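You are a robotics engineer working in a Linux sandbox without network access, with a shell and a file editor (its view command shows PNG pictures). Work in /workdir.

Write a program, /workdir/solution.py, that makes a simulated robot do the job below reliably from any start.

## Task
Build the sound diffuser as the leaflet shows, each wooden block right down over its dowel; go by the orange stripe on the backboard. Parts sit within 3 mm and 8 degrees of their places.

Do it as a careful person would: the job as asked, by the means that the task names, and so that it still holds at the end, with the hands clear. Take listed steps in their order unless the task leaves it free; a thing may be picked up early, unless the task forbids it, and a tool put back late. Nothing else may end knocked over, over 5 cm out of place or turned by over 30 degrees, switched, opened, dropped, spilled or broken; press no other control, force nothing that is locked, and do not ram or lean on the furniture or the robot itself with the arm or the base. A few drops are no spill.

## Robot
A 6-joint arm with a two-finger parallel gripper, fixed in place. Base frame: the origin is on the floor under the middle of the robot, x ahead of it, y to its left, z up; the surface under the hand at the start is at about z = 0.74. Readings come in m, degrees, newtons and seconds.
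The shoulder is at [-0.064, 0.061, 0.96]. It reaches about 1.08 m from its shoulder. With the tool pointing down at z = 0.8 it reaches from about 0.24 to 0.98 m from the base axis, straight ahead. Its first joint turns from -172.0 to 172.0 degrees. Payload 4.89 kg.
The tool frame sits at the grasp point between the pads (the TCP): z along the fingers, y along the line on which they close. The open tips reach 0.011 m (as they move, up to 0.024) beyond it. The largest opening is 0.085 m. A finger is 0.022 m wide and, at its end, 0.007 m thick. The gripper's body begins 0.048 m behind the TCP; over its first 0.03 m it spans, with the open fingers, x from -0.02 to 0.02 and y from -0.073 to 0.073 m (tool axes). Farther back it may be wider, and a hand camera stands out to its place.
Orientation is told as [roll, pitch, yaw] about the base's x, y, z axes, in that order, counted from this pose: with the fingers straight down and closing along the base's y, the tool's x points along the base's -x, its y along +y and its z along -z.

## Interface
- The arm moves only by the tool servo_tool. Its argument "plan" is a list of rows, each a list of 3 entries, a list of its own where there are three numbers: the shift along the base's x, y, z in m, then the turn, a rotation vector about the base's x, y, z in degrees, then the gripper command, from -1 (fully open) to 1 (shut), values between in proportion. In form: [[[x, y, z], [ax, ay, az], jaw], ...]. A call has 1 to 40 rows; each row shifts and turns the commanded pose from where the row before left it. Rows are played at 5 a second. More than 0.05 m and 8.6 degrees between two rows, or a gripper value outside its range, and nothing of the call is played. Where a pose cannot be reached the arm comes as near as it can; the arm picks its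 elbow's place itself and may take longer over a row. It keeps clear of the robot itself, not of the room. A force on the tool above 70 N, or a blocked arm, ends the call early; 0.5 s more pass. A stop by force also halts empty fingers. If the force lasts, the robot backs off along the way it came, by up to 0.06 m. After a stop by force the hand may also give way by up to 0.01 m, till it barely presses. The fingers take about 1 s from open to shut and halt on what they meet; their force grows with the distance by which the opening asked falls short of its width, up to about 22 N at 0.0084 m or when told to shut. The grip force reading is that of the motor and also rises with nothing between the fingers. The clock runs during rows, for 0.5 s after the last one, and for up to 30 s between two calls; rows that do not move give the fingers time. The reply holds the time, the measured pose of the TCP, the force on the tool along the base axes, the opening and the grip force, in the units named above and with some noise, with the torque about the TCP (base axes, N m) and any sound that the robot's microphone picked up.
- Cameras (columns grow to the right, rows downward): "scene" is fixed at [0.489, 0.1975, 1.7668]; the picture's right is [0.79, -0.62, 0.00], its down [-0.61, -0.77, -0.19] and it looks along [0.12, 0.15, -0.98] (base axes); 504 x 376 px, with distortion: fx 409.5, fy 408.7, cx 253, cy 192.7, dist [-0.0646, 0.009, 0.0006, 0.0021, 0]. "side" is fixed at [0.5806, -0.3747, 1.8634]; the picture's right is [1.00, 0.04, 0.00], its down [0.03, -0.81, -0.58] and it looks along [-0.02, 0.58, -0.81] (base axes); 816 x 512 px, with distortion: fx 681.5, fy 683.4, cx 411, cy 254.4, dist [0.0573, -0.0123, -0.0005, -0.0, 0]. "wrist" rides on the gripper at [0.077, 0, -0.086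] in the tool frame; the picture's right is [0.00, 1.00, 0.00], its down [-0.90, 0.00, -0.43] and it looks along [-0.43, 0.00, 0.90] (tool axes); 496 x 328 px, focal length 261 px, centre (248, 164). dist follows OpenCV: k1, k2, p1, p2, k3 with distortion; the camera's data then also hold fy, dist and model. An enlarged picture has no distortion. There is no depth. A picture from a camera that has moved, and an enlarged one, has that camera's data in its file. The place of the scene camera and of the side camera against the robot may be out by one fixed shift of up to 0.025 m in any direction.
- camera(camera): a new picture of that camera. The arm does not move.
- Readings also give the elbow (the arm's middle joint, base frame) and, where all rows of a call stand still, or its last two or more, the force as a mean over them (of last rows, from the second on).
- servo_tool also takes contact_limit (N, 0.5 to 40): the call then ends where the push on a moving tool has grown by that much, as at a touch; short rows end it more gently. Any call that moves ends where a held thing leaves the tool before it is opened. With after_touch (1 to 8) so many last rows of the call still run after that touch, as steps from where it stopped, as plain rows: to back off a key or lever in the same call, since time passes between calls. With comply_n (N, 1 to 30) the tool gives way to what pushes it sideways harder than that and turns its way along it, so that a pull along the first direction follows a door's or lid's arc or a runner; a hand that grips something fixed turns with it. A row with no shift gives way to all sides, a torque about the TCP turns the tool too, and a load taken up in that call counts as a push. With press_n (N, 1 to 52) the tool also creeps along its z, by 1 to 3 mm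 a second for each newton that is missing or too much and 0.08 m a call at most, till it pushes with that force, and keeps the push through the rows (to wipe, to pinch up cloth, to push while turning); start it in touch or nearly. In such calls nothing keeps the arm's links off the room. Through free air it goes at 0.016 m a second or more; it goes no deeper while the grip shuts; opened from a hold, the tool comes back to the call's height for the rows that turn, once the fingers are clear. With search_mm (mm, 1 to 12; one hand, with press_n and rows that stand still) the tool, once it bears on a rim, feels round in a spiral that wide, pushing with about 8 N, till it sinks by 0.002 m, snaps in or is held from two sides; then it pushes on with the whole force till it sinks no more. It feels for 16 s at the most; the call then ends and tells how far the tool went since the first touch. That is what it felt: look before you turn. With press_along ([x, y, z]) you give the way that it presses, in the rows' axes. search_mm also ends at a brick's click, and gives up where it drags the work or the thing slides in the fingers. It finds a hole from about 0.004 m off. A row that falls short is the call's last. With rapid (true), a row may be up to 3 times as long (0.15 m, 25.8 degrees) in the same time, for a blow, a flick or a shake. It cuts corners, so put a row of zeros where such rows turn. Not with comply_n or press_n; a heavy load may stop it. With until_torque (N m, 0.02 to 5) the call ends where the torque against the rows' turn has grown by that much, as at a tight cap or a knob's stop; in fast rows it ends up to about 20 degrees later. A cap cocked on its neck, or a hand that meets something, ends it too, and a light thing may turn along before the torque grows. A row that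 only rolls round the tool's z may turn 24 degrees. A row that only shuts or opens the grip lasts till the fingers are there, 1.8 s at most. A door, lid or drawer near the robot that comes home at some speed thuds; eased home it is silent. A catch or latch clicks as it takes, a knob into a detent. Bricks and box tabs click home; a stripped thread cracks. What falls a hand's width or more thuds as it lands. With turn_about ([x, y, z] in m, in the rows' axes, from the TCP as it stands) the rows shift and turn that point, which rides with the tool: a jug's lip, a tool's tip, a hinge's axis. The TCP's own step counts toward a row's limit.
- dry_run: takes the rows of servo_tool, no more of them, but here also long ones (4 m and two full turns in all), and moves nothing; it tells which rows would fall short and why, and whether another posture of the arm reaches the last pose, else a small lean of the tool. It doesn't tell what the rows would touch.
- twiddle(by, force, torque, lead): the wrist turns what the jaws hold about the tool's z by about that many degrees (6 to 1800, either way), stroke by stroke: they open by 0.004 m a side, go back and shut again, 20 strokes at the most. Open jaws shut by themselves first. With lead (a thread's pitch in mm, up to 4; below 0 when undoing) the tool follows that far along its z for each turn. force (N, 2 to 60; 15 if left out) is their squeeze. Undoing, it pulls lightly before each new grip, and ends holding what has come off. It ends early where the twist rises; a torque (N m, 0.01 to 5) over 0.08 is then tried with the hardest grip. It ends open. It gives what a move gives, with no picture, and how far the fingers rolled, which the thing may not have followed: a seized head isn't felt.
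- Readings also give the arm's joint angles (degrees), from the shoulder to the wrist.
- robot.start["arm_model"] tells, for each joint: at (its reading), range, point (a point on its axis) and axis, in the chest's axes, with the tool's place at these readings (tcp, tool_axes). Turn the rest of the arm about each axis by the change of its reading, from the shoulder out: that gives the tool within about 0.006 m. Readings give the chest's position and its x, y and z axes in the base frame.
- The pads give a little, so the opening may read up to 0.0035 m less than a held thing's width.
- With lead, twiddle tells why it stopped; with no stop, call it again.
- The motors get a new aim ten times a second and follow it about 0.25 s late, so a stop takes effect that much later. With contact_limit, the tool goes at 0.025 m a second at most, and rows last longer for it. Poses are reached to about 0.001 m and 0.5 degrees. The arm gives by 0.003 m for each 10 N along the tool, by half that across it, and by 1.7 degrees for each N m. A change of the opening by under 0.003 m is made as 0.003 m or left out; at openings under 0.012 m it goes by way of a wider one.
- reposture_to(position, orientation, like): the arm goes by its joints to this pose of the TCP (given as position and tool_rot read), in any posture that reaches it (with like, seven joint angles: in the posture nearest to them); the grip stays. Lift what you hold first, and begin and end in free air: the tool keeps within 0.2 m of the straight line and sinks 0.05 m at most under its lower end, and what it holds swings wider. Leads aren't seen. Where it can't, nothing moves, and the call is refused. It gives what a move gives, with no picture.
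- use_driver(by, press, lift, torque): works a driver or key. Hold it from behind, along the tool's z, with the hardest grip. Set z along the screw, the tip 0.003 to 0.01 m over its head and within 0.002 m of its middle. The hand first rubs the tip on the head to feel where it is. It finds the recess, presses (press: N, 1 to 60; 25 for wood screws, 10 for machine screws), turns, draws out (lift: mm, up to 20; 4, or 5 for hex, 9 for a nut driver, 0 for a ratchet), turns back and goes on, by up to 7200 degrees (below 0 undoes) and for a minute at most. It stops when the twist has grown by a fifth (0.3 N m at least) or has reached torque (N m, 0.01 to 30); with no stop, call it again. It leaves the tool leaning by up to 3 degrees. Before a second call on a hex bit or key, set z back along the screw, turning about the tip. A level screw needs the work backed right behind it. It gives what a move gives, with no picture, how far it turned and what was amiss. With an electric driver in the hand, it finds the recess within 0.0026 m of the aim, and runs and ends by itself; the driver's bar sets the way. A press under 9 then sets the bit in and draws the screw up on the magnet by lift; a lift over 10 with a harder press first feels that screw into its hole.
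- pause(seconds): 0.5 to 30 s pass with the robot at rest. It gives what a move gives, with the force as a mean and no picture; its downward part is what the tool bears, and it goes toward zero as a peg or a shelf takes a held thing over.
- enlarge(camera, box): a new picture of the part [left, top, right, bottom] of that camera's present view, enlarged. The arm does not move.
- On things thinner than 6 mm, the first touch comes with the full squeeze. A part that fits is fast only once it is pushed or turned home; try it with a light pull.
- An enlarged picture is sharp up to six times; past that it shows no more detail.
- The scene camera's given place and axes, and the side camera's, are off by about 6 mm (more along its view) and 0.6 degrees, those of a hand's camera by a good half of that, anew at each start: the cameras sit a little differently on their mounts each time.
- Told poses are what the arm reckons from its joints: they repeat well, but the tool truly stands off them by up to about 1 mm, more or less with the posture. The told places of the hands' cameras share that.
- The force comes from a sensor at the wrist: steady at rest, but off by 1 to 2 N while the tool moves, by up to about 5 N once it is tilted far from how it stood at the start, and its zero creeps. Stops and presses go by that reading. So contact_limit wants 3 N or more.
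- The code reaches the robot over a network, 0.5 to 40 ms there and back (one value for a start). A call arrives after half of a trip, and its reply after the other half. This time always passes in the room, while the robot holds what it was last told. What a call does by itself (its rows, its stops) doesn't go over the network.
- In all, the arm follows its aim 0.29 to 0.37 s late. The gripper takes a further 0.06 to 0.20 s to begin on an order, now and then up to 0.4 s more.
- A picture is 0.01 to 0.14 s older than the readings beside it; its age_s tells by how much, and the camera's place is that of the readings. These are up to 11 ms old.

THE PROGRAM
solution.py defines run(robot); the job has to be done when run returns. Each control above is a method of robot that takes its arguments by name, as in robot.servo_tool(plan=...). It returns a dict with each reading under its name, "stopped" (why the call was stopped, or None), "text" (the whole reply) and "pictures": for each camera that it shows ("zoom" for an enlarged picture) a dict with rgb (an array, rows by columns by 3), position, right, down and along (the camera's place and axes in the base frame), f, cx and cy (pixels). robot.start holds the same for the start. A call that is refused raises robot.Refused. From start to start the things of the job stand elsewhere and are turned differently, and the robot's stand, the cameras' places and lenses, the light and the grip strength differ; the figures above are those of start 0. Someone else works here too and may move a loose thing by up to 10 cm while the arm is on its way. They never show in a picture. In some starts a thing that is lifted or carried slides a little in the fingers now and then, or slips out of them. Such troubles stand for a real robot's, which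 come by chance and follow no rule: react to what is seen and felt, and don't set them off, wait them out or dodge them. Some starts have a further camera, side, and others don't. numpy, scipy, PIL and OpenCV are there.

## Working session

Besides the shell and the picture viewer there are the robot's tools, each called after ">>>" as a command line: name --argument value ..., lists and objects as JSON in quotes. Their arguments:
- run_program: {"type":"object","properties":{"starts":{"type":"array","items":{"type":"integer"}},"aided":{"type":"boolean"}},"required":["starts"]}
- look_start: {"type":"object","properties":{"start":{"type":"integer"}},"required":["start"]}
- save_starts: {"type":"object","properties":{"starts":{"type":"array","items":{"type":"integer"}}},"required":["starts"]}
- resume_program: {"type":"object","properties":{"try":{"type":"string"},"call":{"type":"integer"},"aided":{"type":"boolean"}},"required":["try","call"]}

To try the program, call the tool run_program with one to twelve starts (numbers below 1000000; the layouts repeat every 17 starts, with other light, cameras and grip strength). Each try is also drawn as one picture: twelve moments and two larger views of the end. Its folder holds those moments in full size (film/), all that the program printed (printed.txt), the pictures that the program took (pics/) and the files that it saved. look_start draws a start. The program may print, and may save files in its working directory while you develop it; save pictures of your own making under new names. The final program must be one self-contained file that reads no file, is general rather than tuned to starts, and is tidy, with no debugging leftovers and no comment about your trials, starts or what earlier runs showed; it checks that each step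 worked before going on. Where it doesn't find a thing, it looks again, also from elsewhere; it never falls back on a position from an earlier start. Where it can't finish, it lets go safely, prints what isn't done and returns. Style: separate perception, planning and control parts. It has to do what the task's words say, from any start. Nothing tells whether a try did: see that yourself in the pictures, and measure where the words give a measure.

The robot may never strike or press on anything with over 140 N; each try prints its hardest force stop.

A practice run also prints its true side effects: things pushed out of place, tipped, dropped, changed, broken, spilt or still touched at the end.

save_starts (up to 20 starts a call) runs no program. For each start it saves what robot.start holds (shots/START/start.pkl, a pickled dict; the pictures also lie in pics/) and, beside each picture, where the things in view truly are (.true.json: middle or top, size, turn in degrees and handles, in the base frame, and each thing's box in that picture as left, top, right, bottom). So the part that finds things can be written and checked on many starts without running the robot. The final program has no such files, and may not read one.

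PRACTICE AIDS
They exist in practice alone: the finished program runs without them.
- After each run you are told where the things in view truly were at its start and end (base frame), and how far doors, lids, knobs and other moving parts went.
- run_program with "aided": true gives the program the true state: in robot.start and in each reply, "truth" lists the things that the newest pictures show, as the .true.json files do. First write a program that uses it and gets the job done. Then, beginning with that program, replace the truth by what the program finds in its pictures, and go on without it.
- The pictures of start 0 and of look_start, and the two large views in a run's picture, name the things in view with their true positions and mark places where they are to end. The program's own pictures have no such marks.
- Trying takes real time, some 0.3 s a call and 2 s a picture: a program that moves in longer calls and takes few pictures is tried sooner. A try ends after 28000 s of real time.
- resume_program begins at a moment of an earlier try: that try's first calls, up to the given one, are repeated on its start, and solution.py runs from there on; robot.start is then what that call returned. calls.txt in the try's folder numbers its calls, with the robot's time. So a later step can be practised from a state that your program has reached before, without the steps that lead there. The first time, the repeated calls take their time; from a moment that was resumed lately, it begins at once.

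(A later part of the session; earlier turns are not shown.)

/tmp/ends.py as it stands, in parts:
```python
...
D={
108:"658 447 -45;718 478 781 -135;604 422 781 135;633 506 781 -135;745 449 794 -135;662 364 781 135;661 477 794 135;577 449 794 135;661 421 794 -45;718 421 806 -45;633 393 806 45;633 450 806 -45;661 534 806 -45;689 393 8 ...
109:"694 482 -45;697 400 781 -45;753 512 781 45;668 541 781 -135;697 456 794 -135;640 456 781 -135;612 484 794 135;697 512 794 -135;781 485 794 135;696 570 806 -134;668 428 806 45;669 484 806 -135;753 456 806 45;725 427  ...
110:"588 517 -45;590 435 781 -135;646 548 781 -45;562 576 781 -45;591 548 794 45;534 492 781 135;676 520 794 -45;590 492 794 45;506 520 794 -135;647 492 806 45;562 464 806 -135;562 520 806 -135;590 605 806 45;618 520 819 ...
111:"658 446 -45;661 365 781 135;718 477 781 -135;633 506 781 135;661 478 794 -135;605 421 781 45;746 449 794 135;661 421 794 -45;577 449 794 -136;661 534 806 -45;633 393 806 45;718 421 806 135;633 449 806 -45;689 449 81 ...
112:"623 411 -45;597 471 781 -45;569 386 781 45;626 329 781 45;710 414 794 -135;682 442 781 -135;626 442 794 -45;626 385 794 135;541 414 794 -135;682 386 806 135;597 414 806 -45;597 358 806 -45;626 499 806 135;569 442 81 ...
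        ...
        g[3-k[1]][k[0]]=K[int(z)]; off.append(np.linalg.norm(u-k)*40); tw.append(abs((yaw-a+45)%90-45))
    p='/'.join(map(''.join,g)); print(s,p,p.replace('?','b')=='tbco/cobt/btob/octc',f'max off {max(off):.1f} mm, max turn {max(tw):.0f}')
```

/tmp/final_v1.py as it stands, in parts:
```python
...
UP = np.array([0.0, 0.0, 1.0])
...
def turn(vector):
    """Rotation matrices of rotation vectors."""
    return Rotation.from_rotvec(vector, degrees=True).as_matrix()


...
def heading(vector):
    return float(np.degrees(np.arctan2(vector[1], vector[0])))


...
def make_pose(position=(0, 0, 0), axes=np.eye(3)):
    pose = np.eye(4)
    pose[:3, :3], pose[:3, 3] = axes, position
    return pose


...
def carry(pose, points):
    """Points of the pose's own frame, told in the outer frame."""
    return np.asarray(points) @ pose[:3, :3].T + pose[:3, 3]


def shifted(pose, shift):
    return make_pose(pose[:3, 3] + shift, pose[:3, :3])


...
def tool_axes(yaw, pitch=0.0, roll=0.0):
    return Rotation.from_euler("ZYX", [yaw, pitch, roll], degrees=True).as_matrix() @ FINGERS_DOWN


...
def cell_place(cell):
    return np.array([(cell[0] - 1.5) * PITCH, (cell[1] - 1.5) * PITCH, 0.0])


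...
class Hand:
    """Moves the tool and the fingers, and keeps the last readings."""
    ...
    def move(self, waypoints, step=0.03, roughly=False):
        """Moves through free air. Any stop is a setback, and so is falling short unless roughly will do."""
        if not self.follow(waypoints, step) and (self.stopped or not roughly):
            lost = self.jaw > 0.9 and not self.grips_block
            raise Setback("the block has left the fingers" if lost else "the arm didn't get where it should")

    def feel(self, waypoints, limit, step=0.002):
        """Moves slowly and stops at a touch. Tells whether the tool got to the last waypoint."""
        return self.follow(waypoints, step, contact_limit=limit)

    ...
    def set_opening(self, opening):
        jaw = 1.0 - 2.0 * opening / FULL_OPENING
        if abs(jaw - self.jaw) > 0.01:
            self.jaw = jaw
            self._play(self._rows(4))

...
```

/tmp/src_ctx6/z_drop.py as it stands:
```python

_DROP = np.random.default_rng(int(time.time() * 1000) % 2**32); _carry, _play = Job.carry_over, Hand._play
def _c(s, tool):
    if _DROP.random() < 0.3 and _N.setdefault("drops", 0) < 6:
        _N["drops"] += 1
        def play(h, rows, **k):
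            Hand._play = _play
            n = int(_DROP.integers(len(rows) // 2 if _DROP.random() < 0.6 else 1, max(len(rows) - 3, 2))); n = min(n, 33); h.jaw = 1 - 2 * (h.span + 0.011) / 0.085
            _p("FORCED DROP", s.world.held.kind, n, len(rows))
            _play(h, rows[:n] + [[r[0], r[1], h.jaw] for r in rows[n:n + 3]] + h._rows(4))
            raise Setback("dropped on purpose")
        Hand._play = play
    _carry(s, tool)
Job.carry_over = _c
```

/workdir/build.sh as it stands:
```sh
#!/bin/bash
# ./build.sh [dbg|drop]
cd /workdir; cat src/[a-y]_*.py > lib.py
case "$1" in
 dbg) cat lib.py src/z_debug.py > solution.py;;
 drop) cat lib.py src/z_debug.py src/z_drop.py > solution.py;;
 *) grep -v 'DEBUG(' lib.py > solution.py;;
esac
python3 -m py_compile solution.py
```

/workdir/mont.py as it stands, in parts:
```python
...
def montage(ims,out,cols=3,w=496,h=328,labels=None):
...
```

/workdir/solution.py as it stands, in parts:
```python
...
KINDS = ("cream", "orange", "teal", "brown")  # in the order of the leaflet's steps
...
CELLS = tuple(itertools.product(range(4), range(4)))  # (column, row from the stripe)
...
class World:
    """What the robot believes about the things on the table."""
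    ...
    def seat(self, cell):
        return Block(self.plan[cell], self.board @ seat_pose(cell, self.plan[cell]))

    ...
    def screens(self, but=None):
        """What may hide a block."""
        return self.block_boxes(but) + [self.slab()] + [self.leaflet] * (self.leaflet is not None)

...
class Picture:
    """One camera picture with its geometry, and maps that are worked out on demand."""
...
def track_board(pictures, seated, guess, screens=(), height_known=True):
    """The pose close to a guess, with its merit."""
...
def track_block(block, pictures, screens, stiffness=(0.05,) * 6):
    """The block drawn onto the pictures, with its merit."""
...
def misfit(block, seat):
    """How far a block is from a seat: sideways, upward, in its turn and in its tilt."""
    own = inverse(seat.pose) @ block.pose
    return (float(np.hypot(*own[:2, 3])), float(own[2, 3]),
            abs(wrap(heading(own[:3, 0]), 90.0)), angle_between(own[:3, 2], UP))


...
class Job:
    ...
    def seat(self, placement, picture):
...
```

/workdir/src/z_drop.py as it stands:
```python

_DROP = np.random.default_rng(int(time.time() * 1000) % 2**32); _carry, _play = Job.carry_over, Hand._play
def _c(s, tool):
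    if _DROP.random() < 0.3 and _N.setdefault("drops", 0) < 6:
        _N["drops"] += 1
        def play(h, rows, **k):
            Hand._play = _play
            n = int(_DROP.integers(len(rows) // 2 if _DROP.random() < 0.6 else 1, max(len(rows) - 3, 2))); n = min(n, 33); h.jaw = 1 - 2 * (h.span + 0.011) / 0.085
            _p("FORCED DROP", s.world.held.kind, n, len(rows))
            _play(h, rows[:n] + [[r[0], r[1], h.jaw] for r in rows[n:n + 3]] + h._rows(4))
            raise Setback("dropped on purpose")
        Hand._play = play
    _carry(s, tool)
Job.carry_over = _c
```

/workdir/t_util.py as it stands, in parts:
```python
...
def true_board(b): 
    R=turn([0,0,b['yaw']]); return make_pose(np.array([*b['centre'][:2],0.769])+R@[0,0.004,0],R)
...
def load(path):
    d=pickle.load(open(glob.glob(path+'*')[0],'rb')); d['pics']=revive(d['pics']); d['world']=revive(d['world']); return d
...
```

View /workdir/v/m.png

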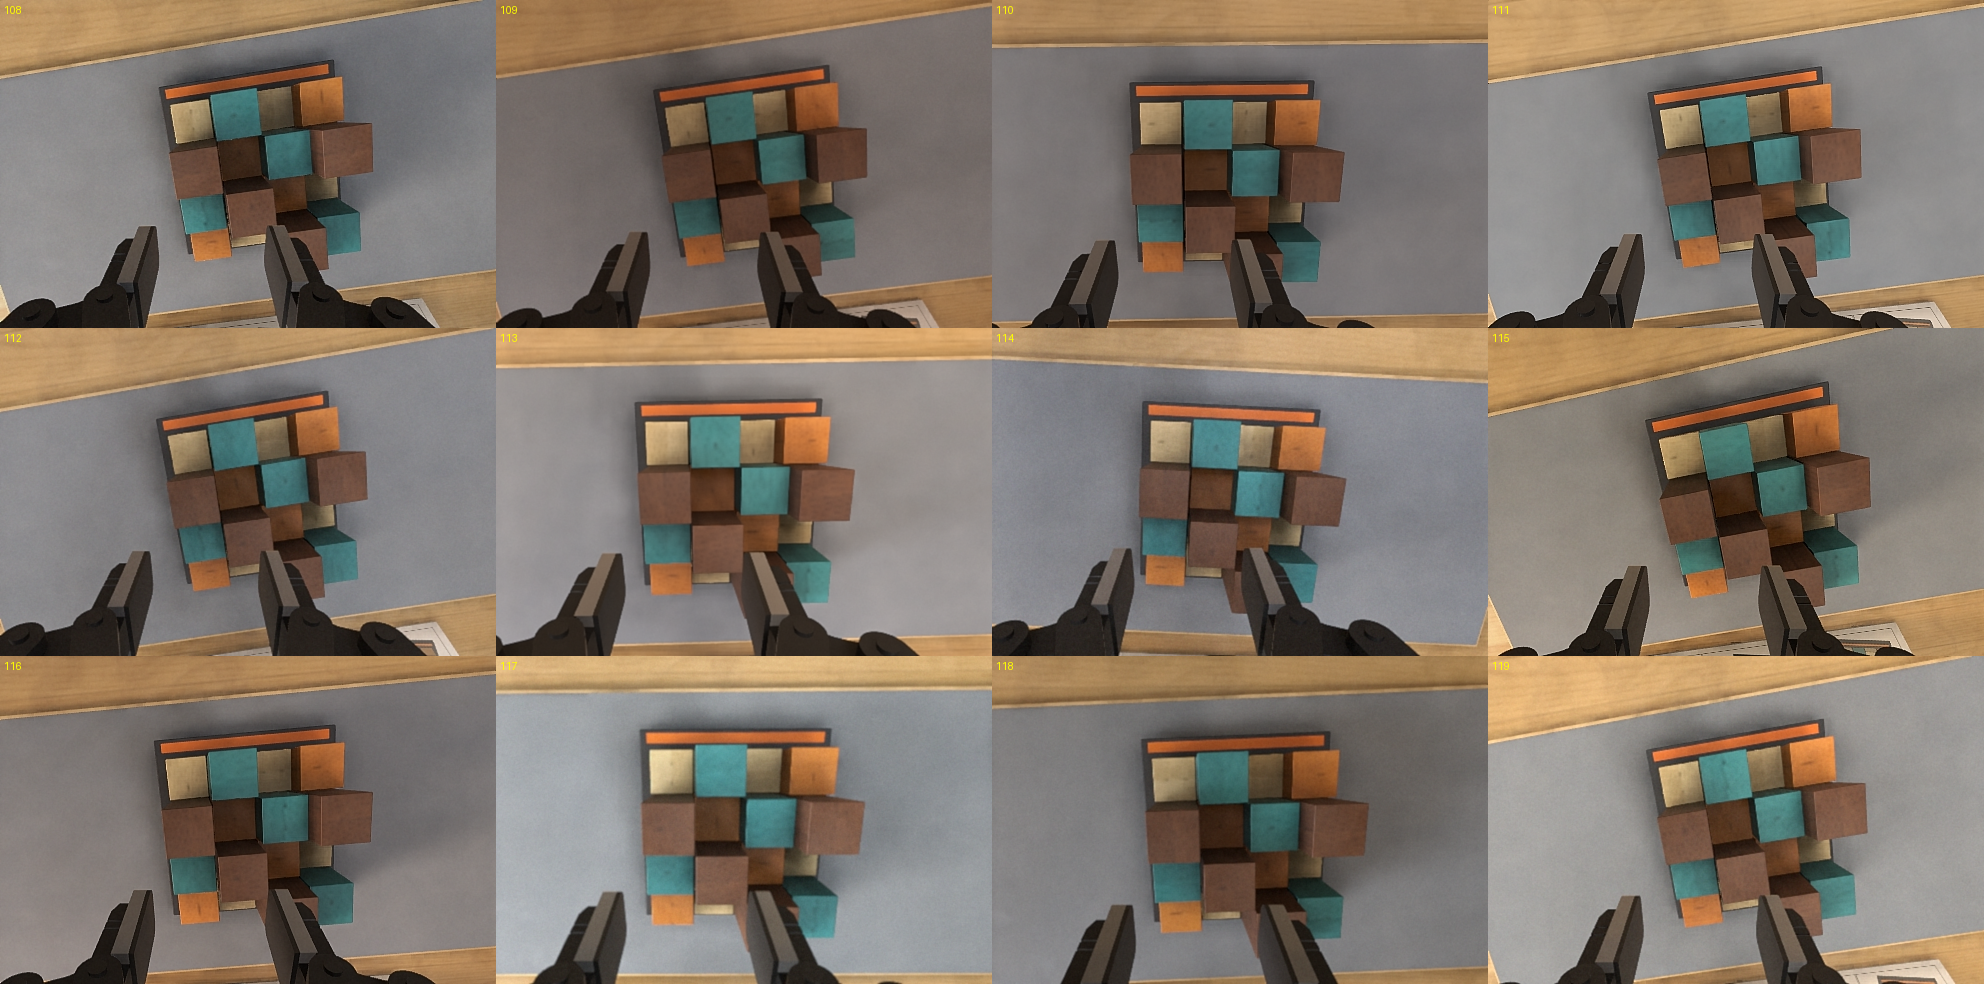

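```bash
cd /workdir && python3 - <<'E'
from t_util import *
import json, re
from PIL import Image
src=open('/tmp/ends.py').read(); ns={}; exec(src[:src.index('K={')],ns); D=ns['D']
rows='tbco/cobt/btob/octc'.split('/'); N={k[0]:k for k in KINDS}
plan={(c,r):N[rows[3-r][c]] for c,r in CELLS}
unl={108:(2,2),109:(1,3),110:(1,3),111:(1,3),112:(2,2),113:(1,3),114:(2,2),115:(2,2),116:(2,2),117:(3,1),118:(2,2),119:(3,1)}
ims=[];lab=[]
for s in D:
    P=[]
    for f in sorted(glob.glob(f'runs/029_start{s}/pics/*_zoom.png'))[-4:]:
        j=json.load(open(f[:-3]+'json')); j['rgb']=np.array(Image.open(f).convert('RGB')); P.append(Picture(j))
    bx,by,a=map(float,D[s].split(';')[0].split())
    w=World(board=true_board(dict(centre=[bx/1000,by/1000],yaw=a)),plan=plan,seated=dict(plan))
    w.board,_=track_board(P,w.seated,w.board,height_known=False)
    out=[]
    for c in [unl[s]]+[c for c in CELLS if plan[c]=='brown' and c!=unl[s]]:
        f,m=track_block(w.seat(c),P,w.screens(but=c),stiffness=(0.2,)*6); out.append(np.array(misfit(f,w.seat(c)))*[1000,1000,1,1])
    print(s,'unlisted brown: aside %.1f mm, up %.1f mm, turn %.1f, tilt %.1f'%tuple(out[0]),'| up of the 3 listed browns',np.array([o[1] for o in out[1:]]))
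    if unl[s]==(1,3): ims.append(P[2].rgb.astype(np.uint8)); lab.append(s)
montage(ims,'v/m.png',cols=2,labels=lab)
E
rm -rf runs/029*/pics; cmp solution.py /tmp/final_v1.py && python3 lint.py
```

```text
108 unlisted brown: aside 0.5 mm, up 0.1 mm, turn 0.4, tilt 0.6 | up of the 3 listed browns [ 0.43  0.22 -0.17]
109 unlisted brown: aside 1.2 mm, up -0.1 mm, turn 0.5, tilt 0.7 | up of the 3 listed browns [0.22 0.37 0.29]
110 unlisted brown: aside 0.8 mm, up 0.5 mm, turn 0.1, tilt 2.1 | up of the 3 listed browns [-2.14 -3.44 -6.5 ]
111 unlisted brown: aside 0.5 mm, up 1.1 mm, turn 0.1, tilt 0.3 | up of the 3 listed browns [1.   0.8  0.93]
112 unlisted brown: aside 0.5 mm, up 0.5 mm, turn 0.8, tilt 0.0 | up of the 3 listed browns [-0.03  0.82  0.71]
113 unlisted brown: aside 2.5 mm, up 1.1 mm, turn 1.0, tilt 2.1 | up of the 3 listed browns [-1.23  0.45  0.05]
114 unlisted brown: aside 1.6 mm, up -1.1 mm, turn 0.1, tilt 2.8 | up of the 3 listed browns [-5.63 -6.59 -6.44]
115 unlisted brown: aside 0.2 mm, up 0.1 mm, turn 0.2, tilt 0.4 | up of the 3 listed browns [0.81 0.36 0.42]
116 unlisted brown: aside 0.7 mm, up -0.3 mm, turn 0.1, tilt 0.9 | up of the 3 listed browns [ 1.02 -0.28  0.13]
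117 unlisted brown: aside 0.9 mm, up 0.7 mm, turn 0.2, tilt 1.1 | up of the 3 listed browns [ 2.23 -0.26  0.42]
118 unlisted brown: aside 2.0 mm, up 8.2 mm, turn 0.1, tilt 0.6 | up of the 3 listed browns [2.59 1.01 8.55]
119 unlisted brown: aside 0.0 mm, up 0.3 mm, turn 0.2, tilt 0.4 | up of the 3 listed browns [0.71 0.87 0.89]
unused def run
[]
```

View /workdir/v/m.png

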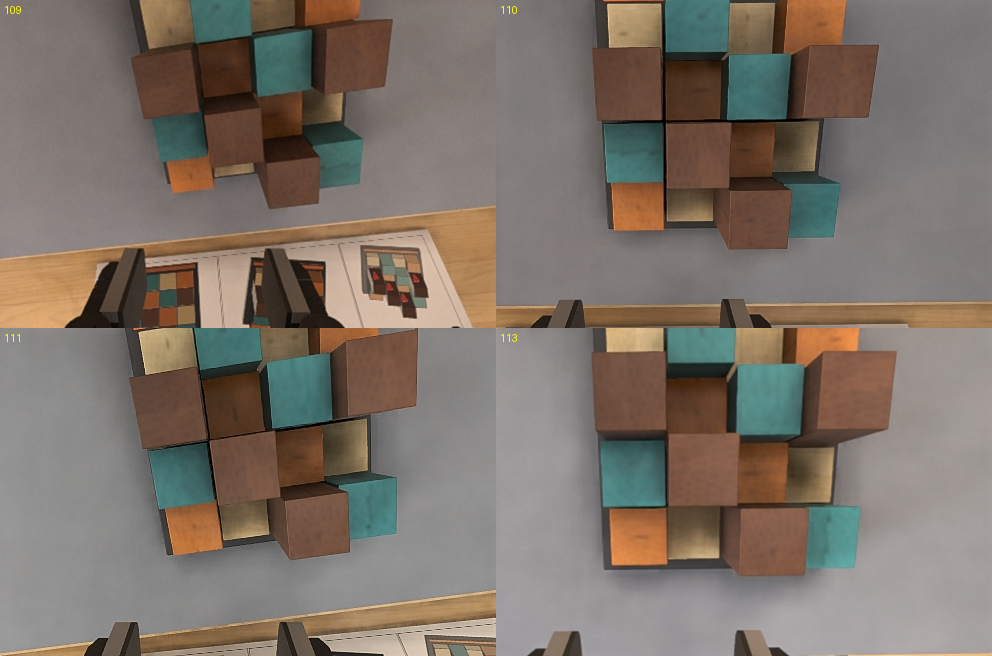

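```bash
cd /workdir && cat > solution.py <<'E'
def run(robot):
    seen = {}
    for box in ([200, 130, 290, 230], [250, 190, 340, 290], [160, 100, 250, 200], [290, 100, 380, 200]):
        for t in robot.enlarge(camera="wrist", box=box).get("truth", []):
            if "block" in t["name"] and t["size"][2] > 0.09:
                seen[tuple(t["centre"])] = (t.get("yaw"), t.get("tilt"))
    print(seen)
E
for s in 110 113 114 118; do tail -1 runs/029_start$s/calls.txt; done
```

```text
553 991.2 s servo_tool
469 766.6 s servo_tool
470 811.3 s servo_tool
452 769.5 s servo_tool
```

>>> resume_program --try "029_start118" --call 452 --aided true

```text
start 118: the program ran to its end; ended at 770 s after 4 calls; force stops 0; side effects: none; picture: runs/030_start118/film.png
truly, at the start (base frame, m): diffuser backboard middle [0.512, 0.443, 0.766], turned -43.0 degrees; diffuser block middle [0.363, 0.514, 0.763], turned -139.0 degrees; diffuser block middle [0.655, 0.228, 0.763], turned 145.0 degrees; diffuser block middle [0.703, 0.197, 0.763], turned 48.0 degrees; diffuser block middle [0.233, 0.594, 0.776], turned -41.0 degrees; diffuser block middle [0.323, 0.577, 0.763], turned 133.0 degrees; diffuser block middle [0.578, 0.27, 0.776], turned -57.0 degrees; diffuser block middle [0.409, 0.552, 0.776], turned -46.0 degrees; diffuser block middle [0.684, 0.293, 0.776], turned -47.0 degrees; diffuser block middle [0.741, 0.24, 0.788], turned -52.0 degrees; diffuser block middle [0.32, 0.669, 0.788], turned 171.0 degrees; diffuser block middle [0.37, 0.632, 0.788], turned 49.0 degrees; diffuser block middle [0.682, 0.395, 0.788], turned -78.0 degrees; diffuser block middle [0.766, 0.371, 0.801], turned -20.0 degrees; diffuser block middle [0.802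, 0.305, 0.801], turned -44.0 degrees; diffuser block middle [0.369, 0.715, 0.801], turned 43.0 degrees
truly, at the end (base frame, m): diffuser backboard middle [0.512, 0.443, 0.766], turned -43.0 degrees; diffuser block middle [0.57, 0.476, 0.781], turned -133.0 degrees; diffuser block middle [0.459, 0.416, 0.781], turned 47.0 degrees; diffuser block middle [0.484, 0.501, 0.781], turned -133.0 degrees; diffuser block middle [0.514, 0.474, 0.794], turned -43.0 degrees; diffuser block middle [0.517, 0.361, 0.781], turned 47.0 degrees; diffuser block middle [0.516, 0.418, 0.794], turned -134.0 degrees; diffuser block middle [0.599, 0.449, 0.794], turned -133.0 degrees; diffuser block middle [0.43, 0.443, 0.794], turned -134.0 degrees; diffuser block middle [0.512, 0.53, 0.806], turned -133.0 degrees; diffuser block middle [0.486, 0.445, 0.806], turned 46.0 degrees; diffuser block middle [0.488, 0.388, 0.806], turned -43.0 degrees; diffuser block middle [0.572, 0.419, 0.806], turned -133.0 degrees; diffuser block middle [0.542, 0.503, 0.819], turned -44.0 degrees; diffuser block middle [0.544, 0.39, 0.819], turned 136.0 degrees; diffuser block middle [0.457, 0.473, 0.819], turned 46.0 degrees
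{(0.542, 0.503, 0.819): (-44.0, 0), (0.544, 0.39, 0.819): (136.0, 0), (0.457, 0.473, 0.819): (46.0, 0)}
```

```bash
cd /workdir && cp /tmp/final_v1.py solution.py && cat >> solution.py <<'E'

def run(robot):
    hand = Hand(robot)
    hand.set_opening(0.0)
    R = turn(UP * -43.0); board = make_pose(np.array([0.512, 0.443, 0.769]) + R @ [0, 0.004, 0], R)
    axes = tool_axes(heading(-hand.pose[:3, 0]))
    for cell in ((2, 2), (0, 1), (3, 1), (1, 3)):
        top = make_pose(carry(board, cell_place(cell) + UP * 0.124), axes)
        hand.move([shifted(top, UP * 0.03)])
        hand.feel([shifted(top, -UP * 0.008)], limit=4, step=0.001)
        print(cell, "tips at", round(hand.height - 0.024, 4), "force", hand.force[2], bool(hand.stopped))
        hand.move([shifted(top, UP * 0.03)])
E
```

```text
(no output)
```

>>> resume_program --try "029_start118" --call 452 --aided true

```text
start 118: the program ran to its end; ended at 815 s after 13 calls; force stops 0; side effects: none; picture: runs/031_start118/film.png
truly, at the start (base frame, m): diffuser backboard middle [0.512, 0.443, 0.766], turned -43.0 degrees; diffuser block middle [0.363, 0.514, 0.763], turned -139.0 degrees; diffuser block middle [0.655, 0.228, 0.763], turned 145.0 degrees; diffuser block middle [0.703, 0.197, 0.763], turned 48.0 degrees; diffuser block middle [0.233, 0.594, 0.776], turned -41.0 degrees; diffuser block middle [0.323, 0.577, 0.763], turned 133.0 degrees; diffuser block middle [0.578, 0.27, 0.776], turned -57.0 degrees; diffuser block middle [0.409, 0.552, 0.776], turned -46.0 degrees; diffuser block middle [0.684, 0.293, 0.776], turned -47.0 degrees; diffuser block middle [0.741, 0.24, 0.788], turned -52.0 degrees; diffuser block middle [0.32, 0.669, 0.788], turned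 171.0 degrees; diffuser block middle [0.37, 0.632, 0.788], turned 49.0 degrees; diffuser block middle [0.682, 0.395, 0.788], turned -78.0 degrees; diffuser block middle [0.766, 0.371, 0.801], turned -20.0 degrees; diffuser block middle [0.802, 0.305, 0.801], turned -44.0 degrees; diffuser block middle [0.369, 0.715, 0.801], turned 43.0 degrees
truly, at the end (base frame, m): diffuser backboard middle [0.512, 0.443, 0.766], turned -43.0 degrees; diffuser block middle [0.57, 0.476, 0.781], turned -133.0 degrees; diffuser block middle [0.459, 0.416, 0.781], turned 47.0 degrees; diffuser block middle [0.484, 0.502, 0.781], turned -133.0 degrees; diffuser block middle [0.514, 0.474, 0.794], turned -43.0 degrees; diffuser block middle [0.517, 0.361, 0.781], turned 47.0 degrees; diffuser block middle [0.516, 0.418, 0.794], turned -134.0 degrees; diffuser block middle [0.599, 0.449, 0.794], turned -133.0 degrees; diffuser block middle [0.43, 0.443, 0.794], turned -134.0 degrees; diffuser block middle [0.512, 0.53, 0.806], turned -133.0 degrees; diffuser block middle [0.486, 0.445, 0.806], turned 46.0 degrees; diffuser block middle [0.488, 0.388, 0.806], turned -43.0 degrees; diffuser block middle [0.572, 0.419, 0.806], turned -133.0 degrees; diffuser block middle [0.542, 0.503, 0.819], turned -44.0 degrees; diffuser block middle [0.544, 0.39, 0.819], turned 136.0 degrees; diffuser block middle [0.457, 0.473, 0.819], turned 46.0 degrees
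(2, 2) tips at 0.869 force -0.4 True
(0, 1) tips at 0.8688 force -0.7 True
(3, 1) tips at 0.8688 force -0.8 True
(1, 3) tips at 0.8689 force -0.7 True
```

```bash
cd /workdir && ./build.sh && cmp solution.py runs/029_start119/solution.py && echo "identical to the tested program" && python3 lint.py && tail -12 solution.py && rm -rf runs/03[01]*/pics
```

```text
identical to the tested program
unused def run
[]
            print("Done: all blocks are down on their dowels as the leaflet shows.")


def run(robot):
    job = Job(robot)
    try:
        if job.find_board() and job.read_plan():
            job.build()
    except Exception as trouble:  # whatever it is, the hand has to let go and get clear
        print(f"Stopping: {trouble!r}.")
    job.withdraw()
    job.report()
```

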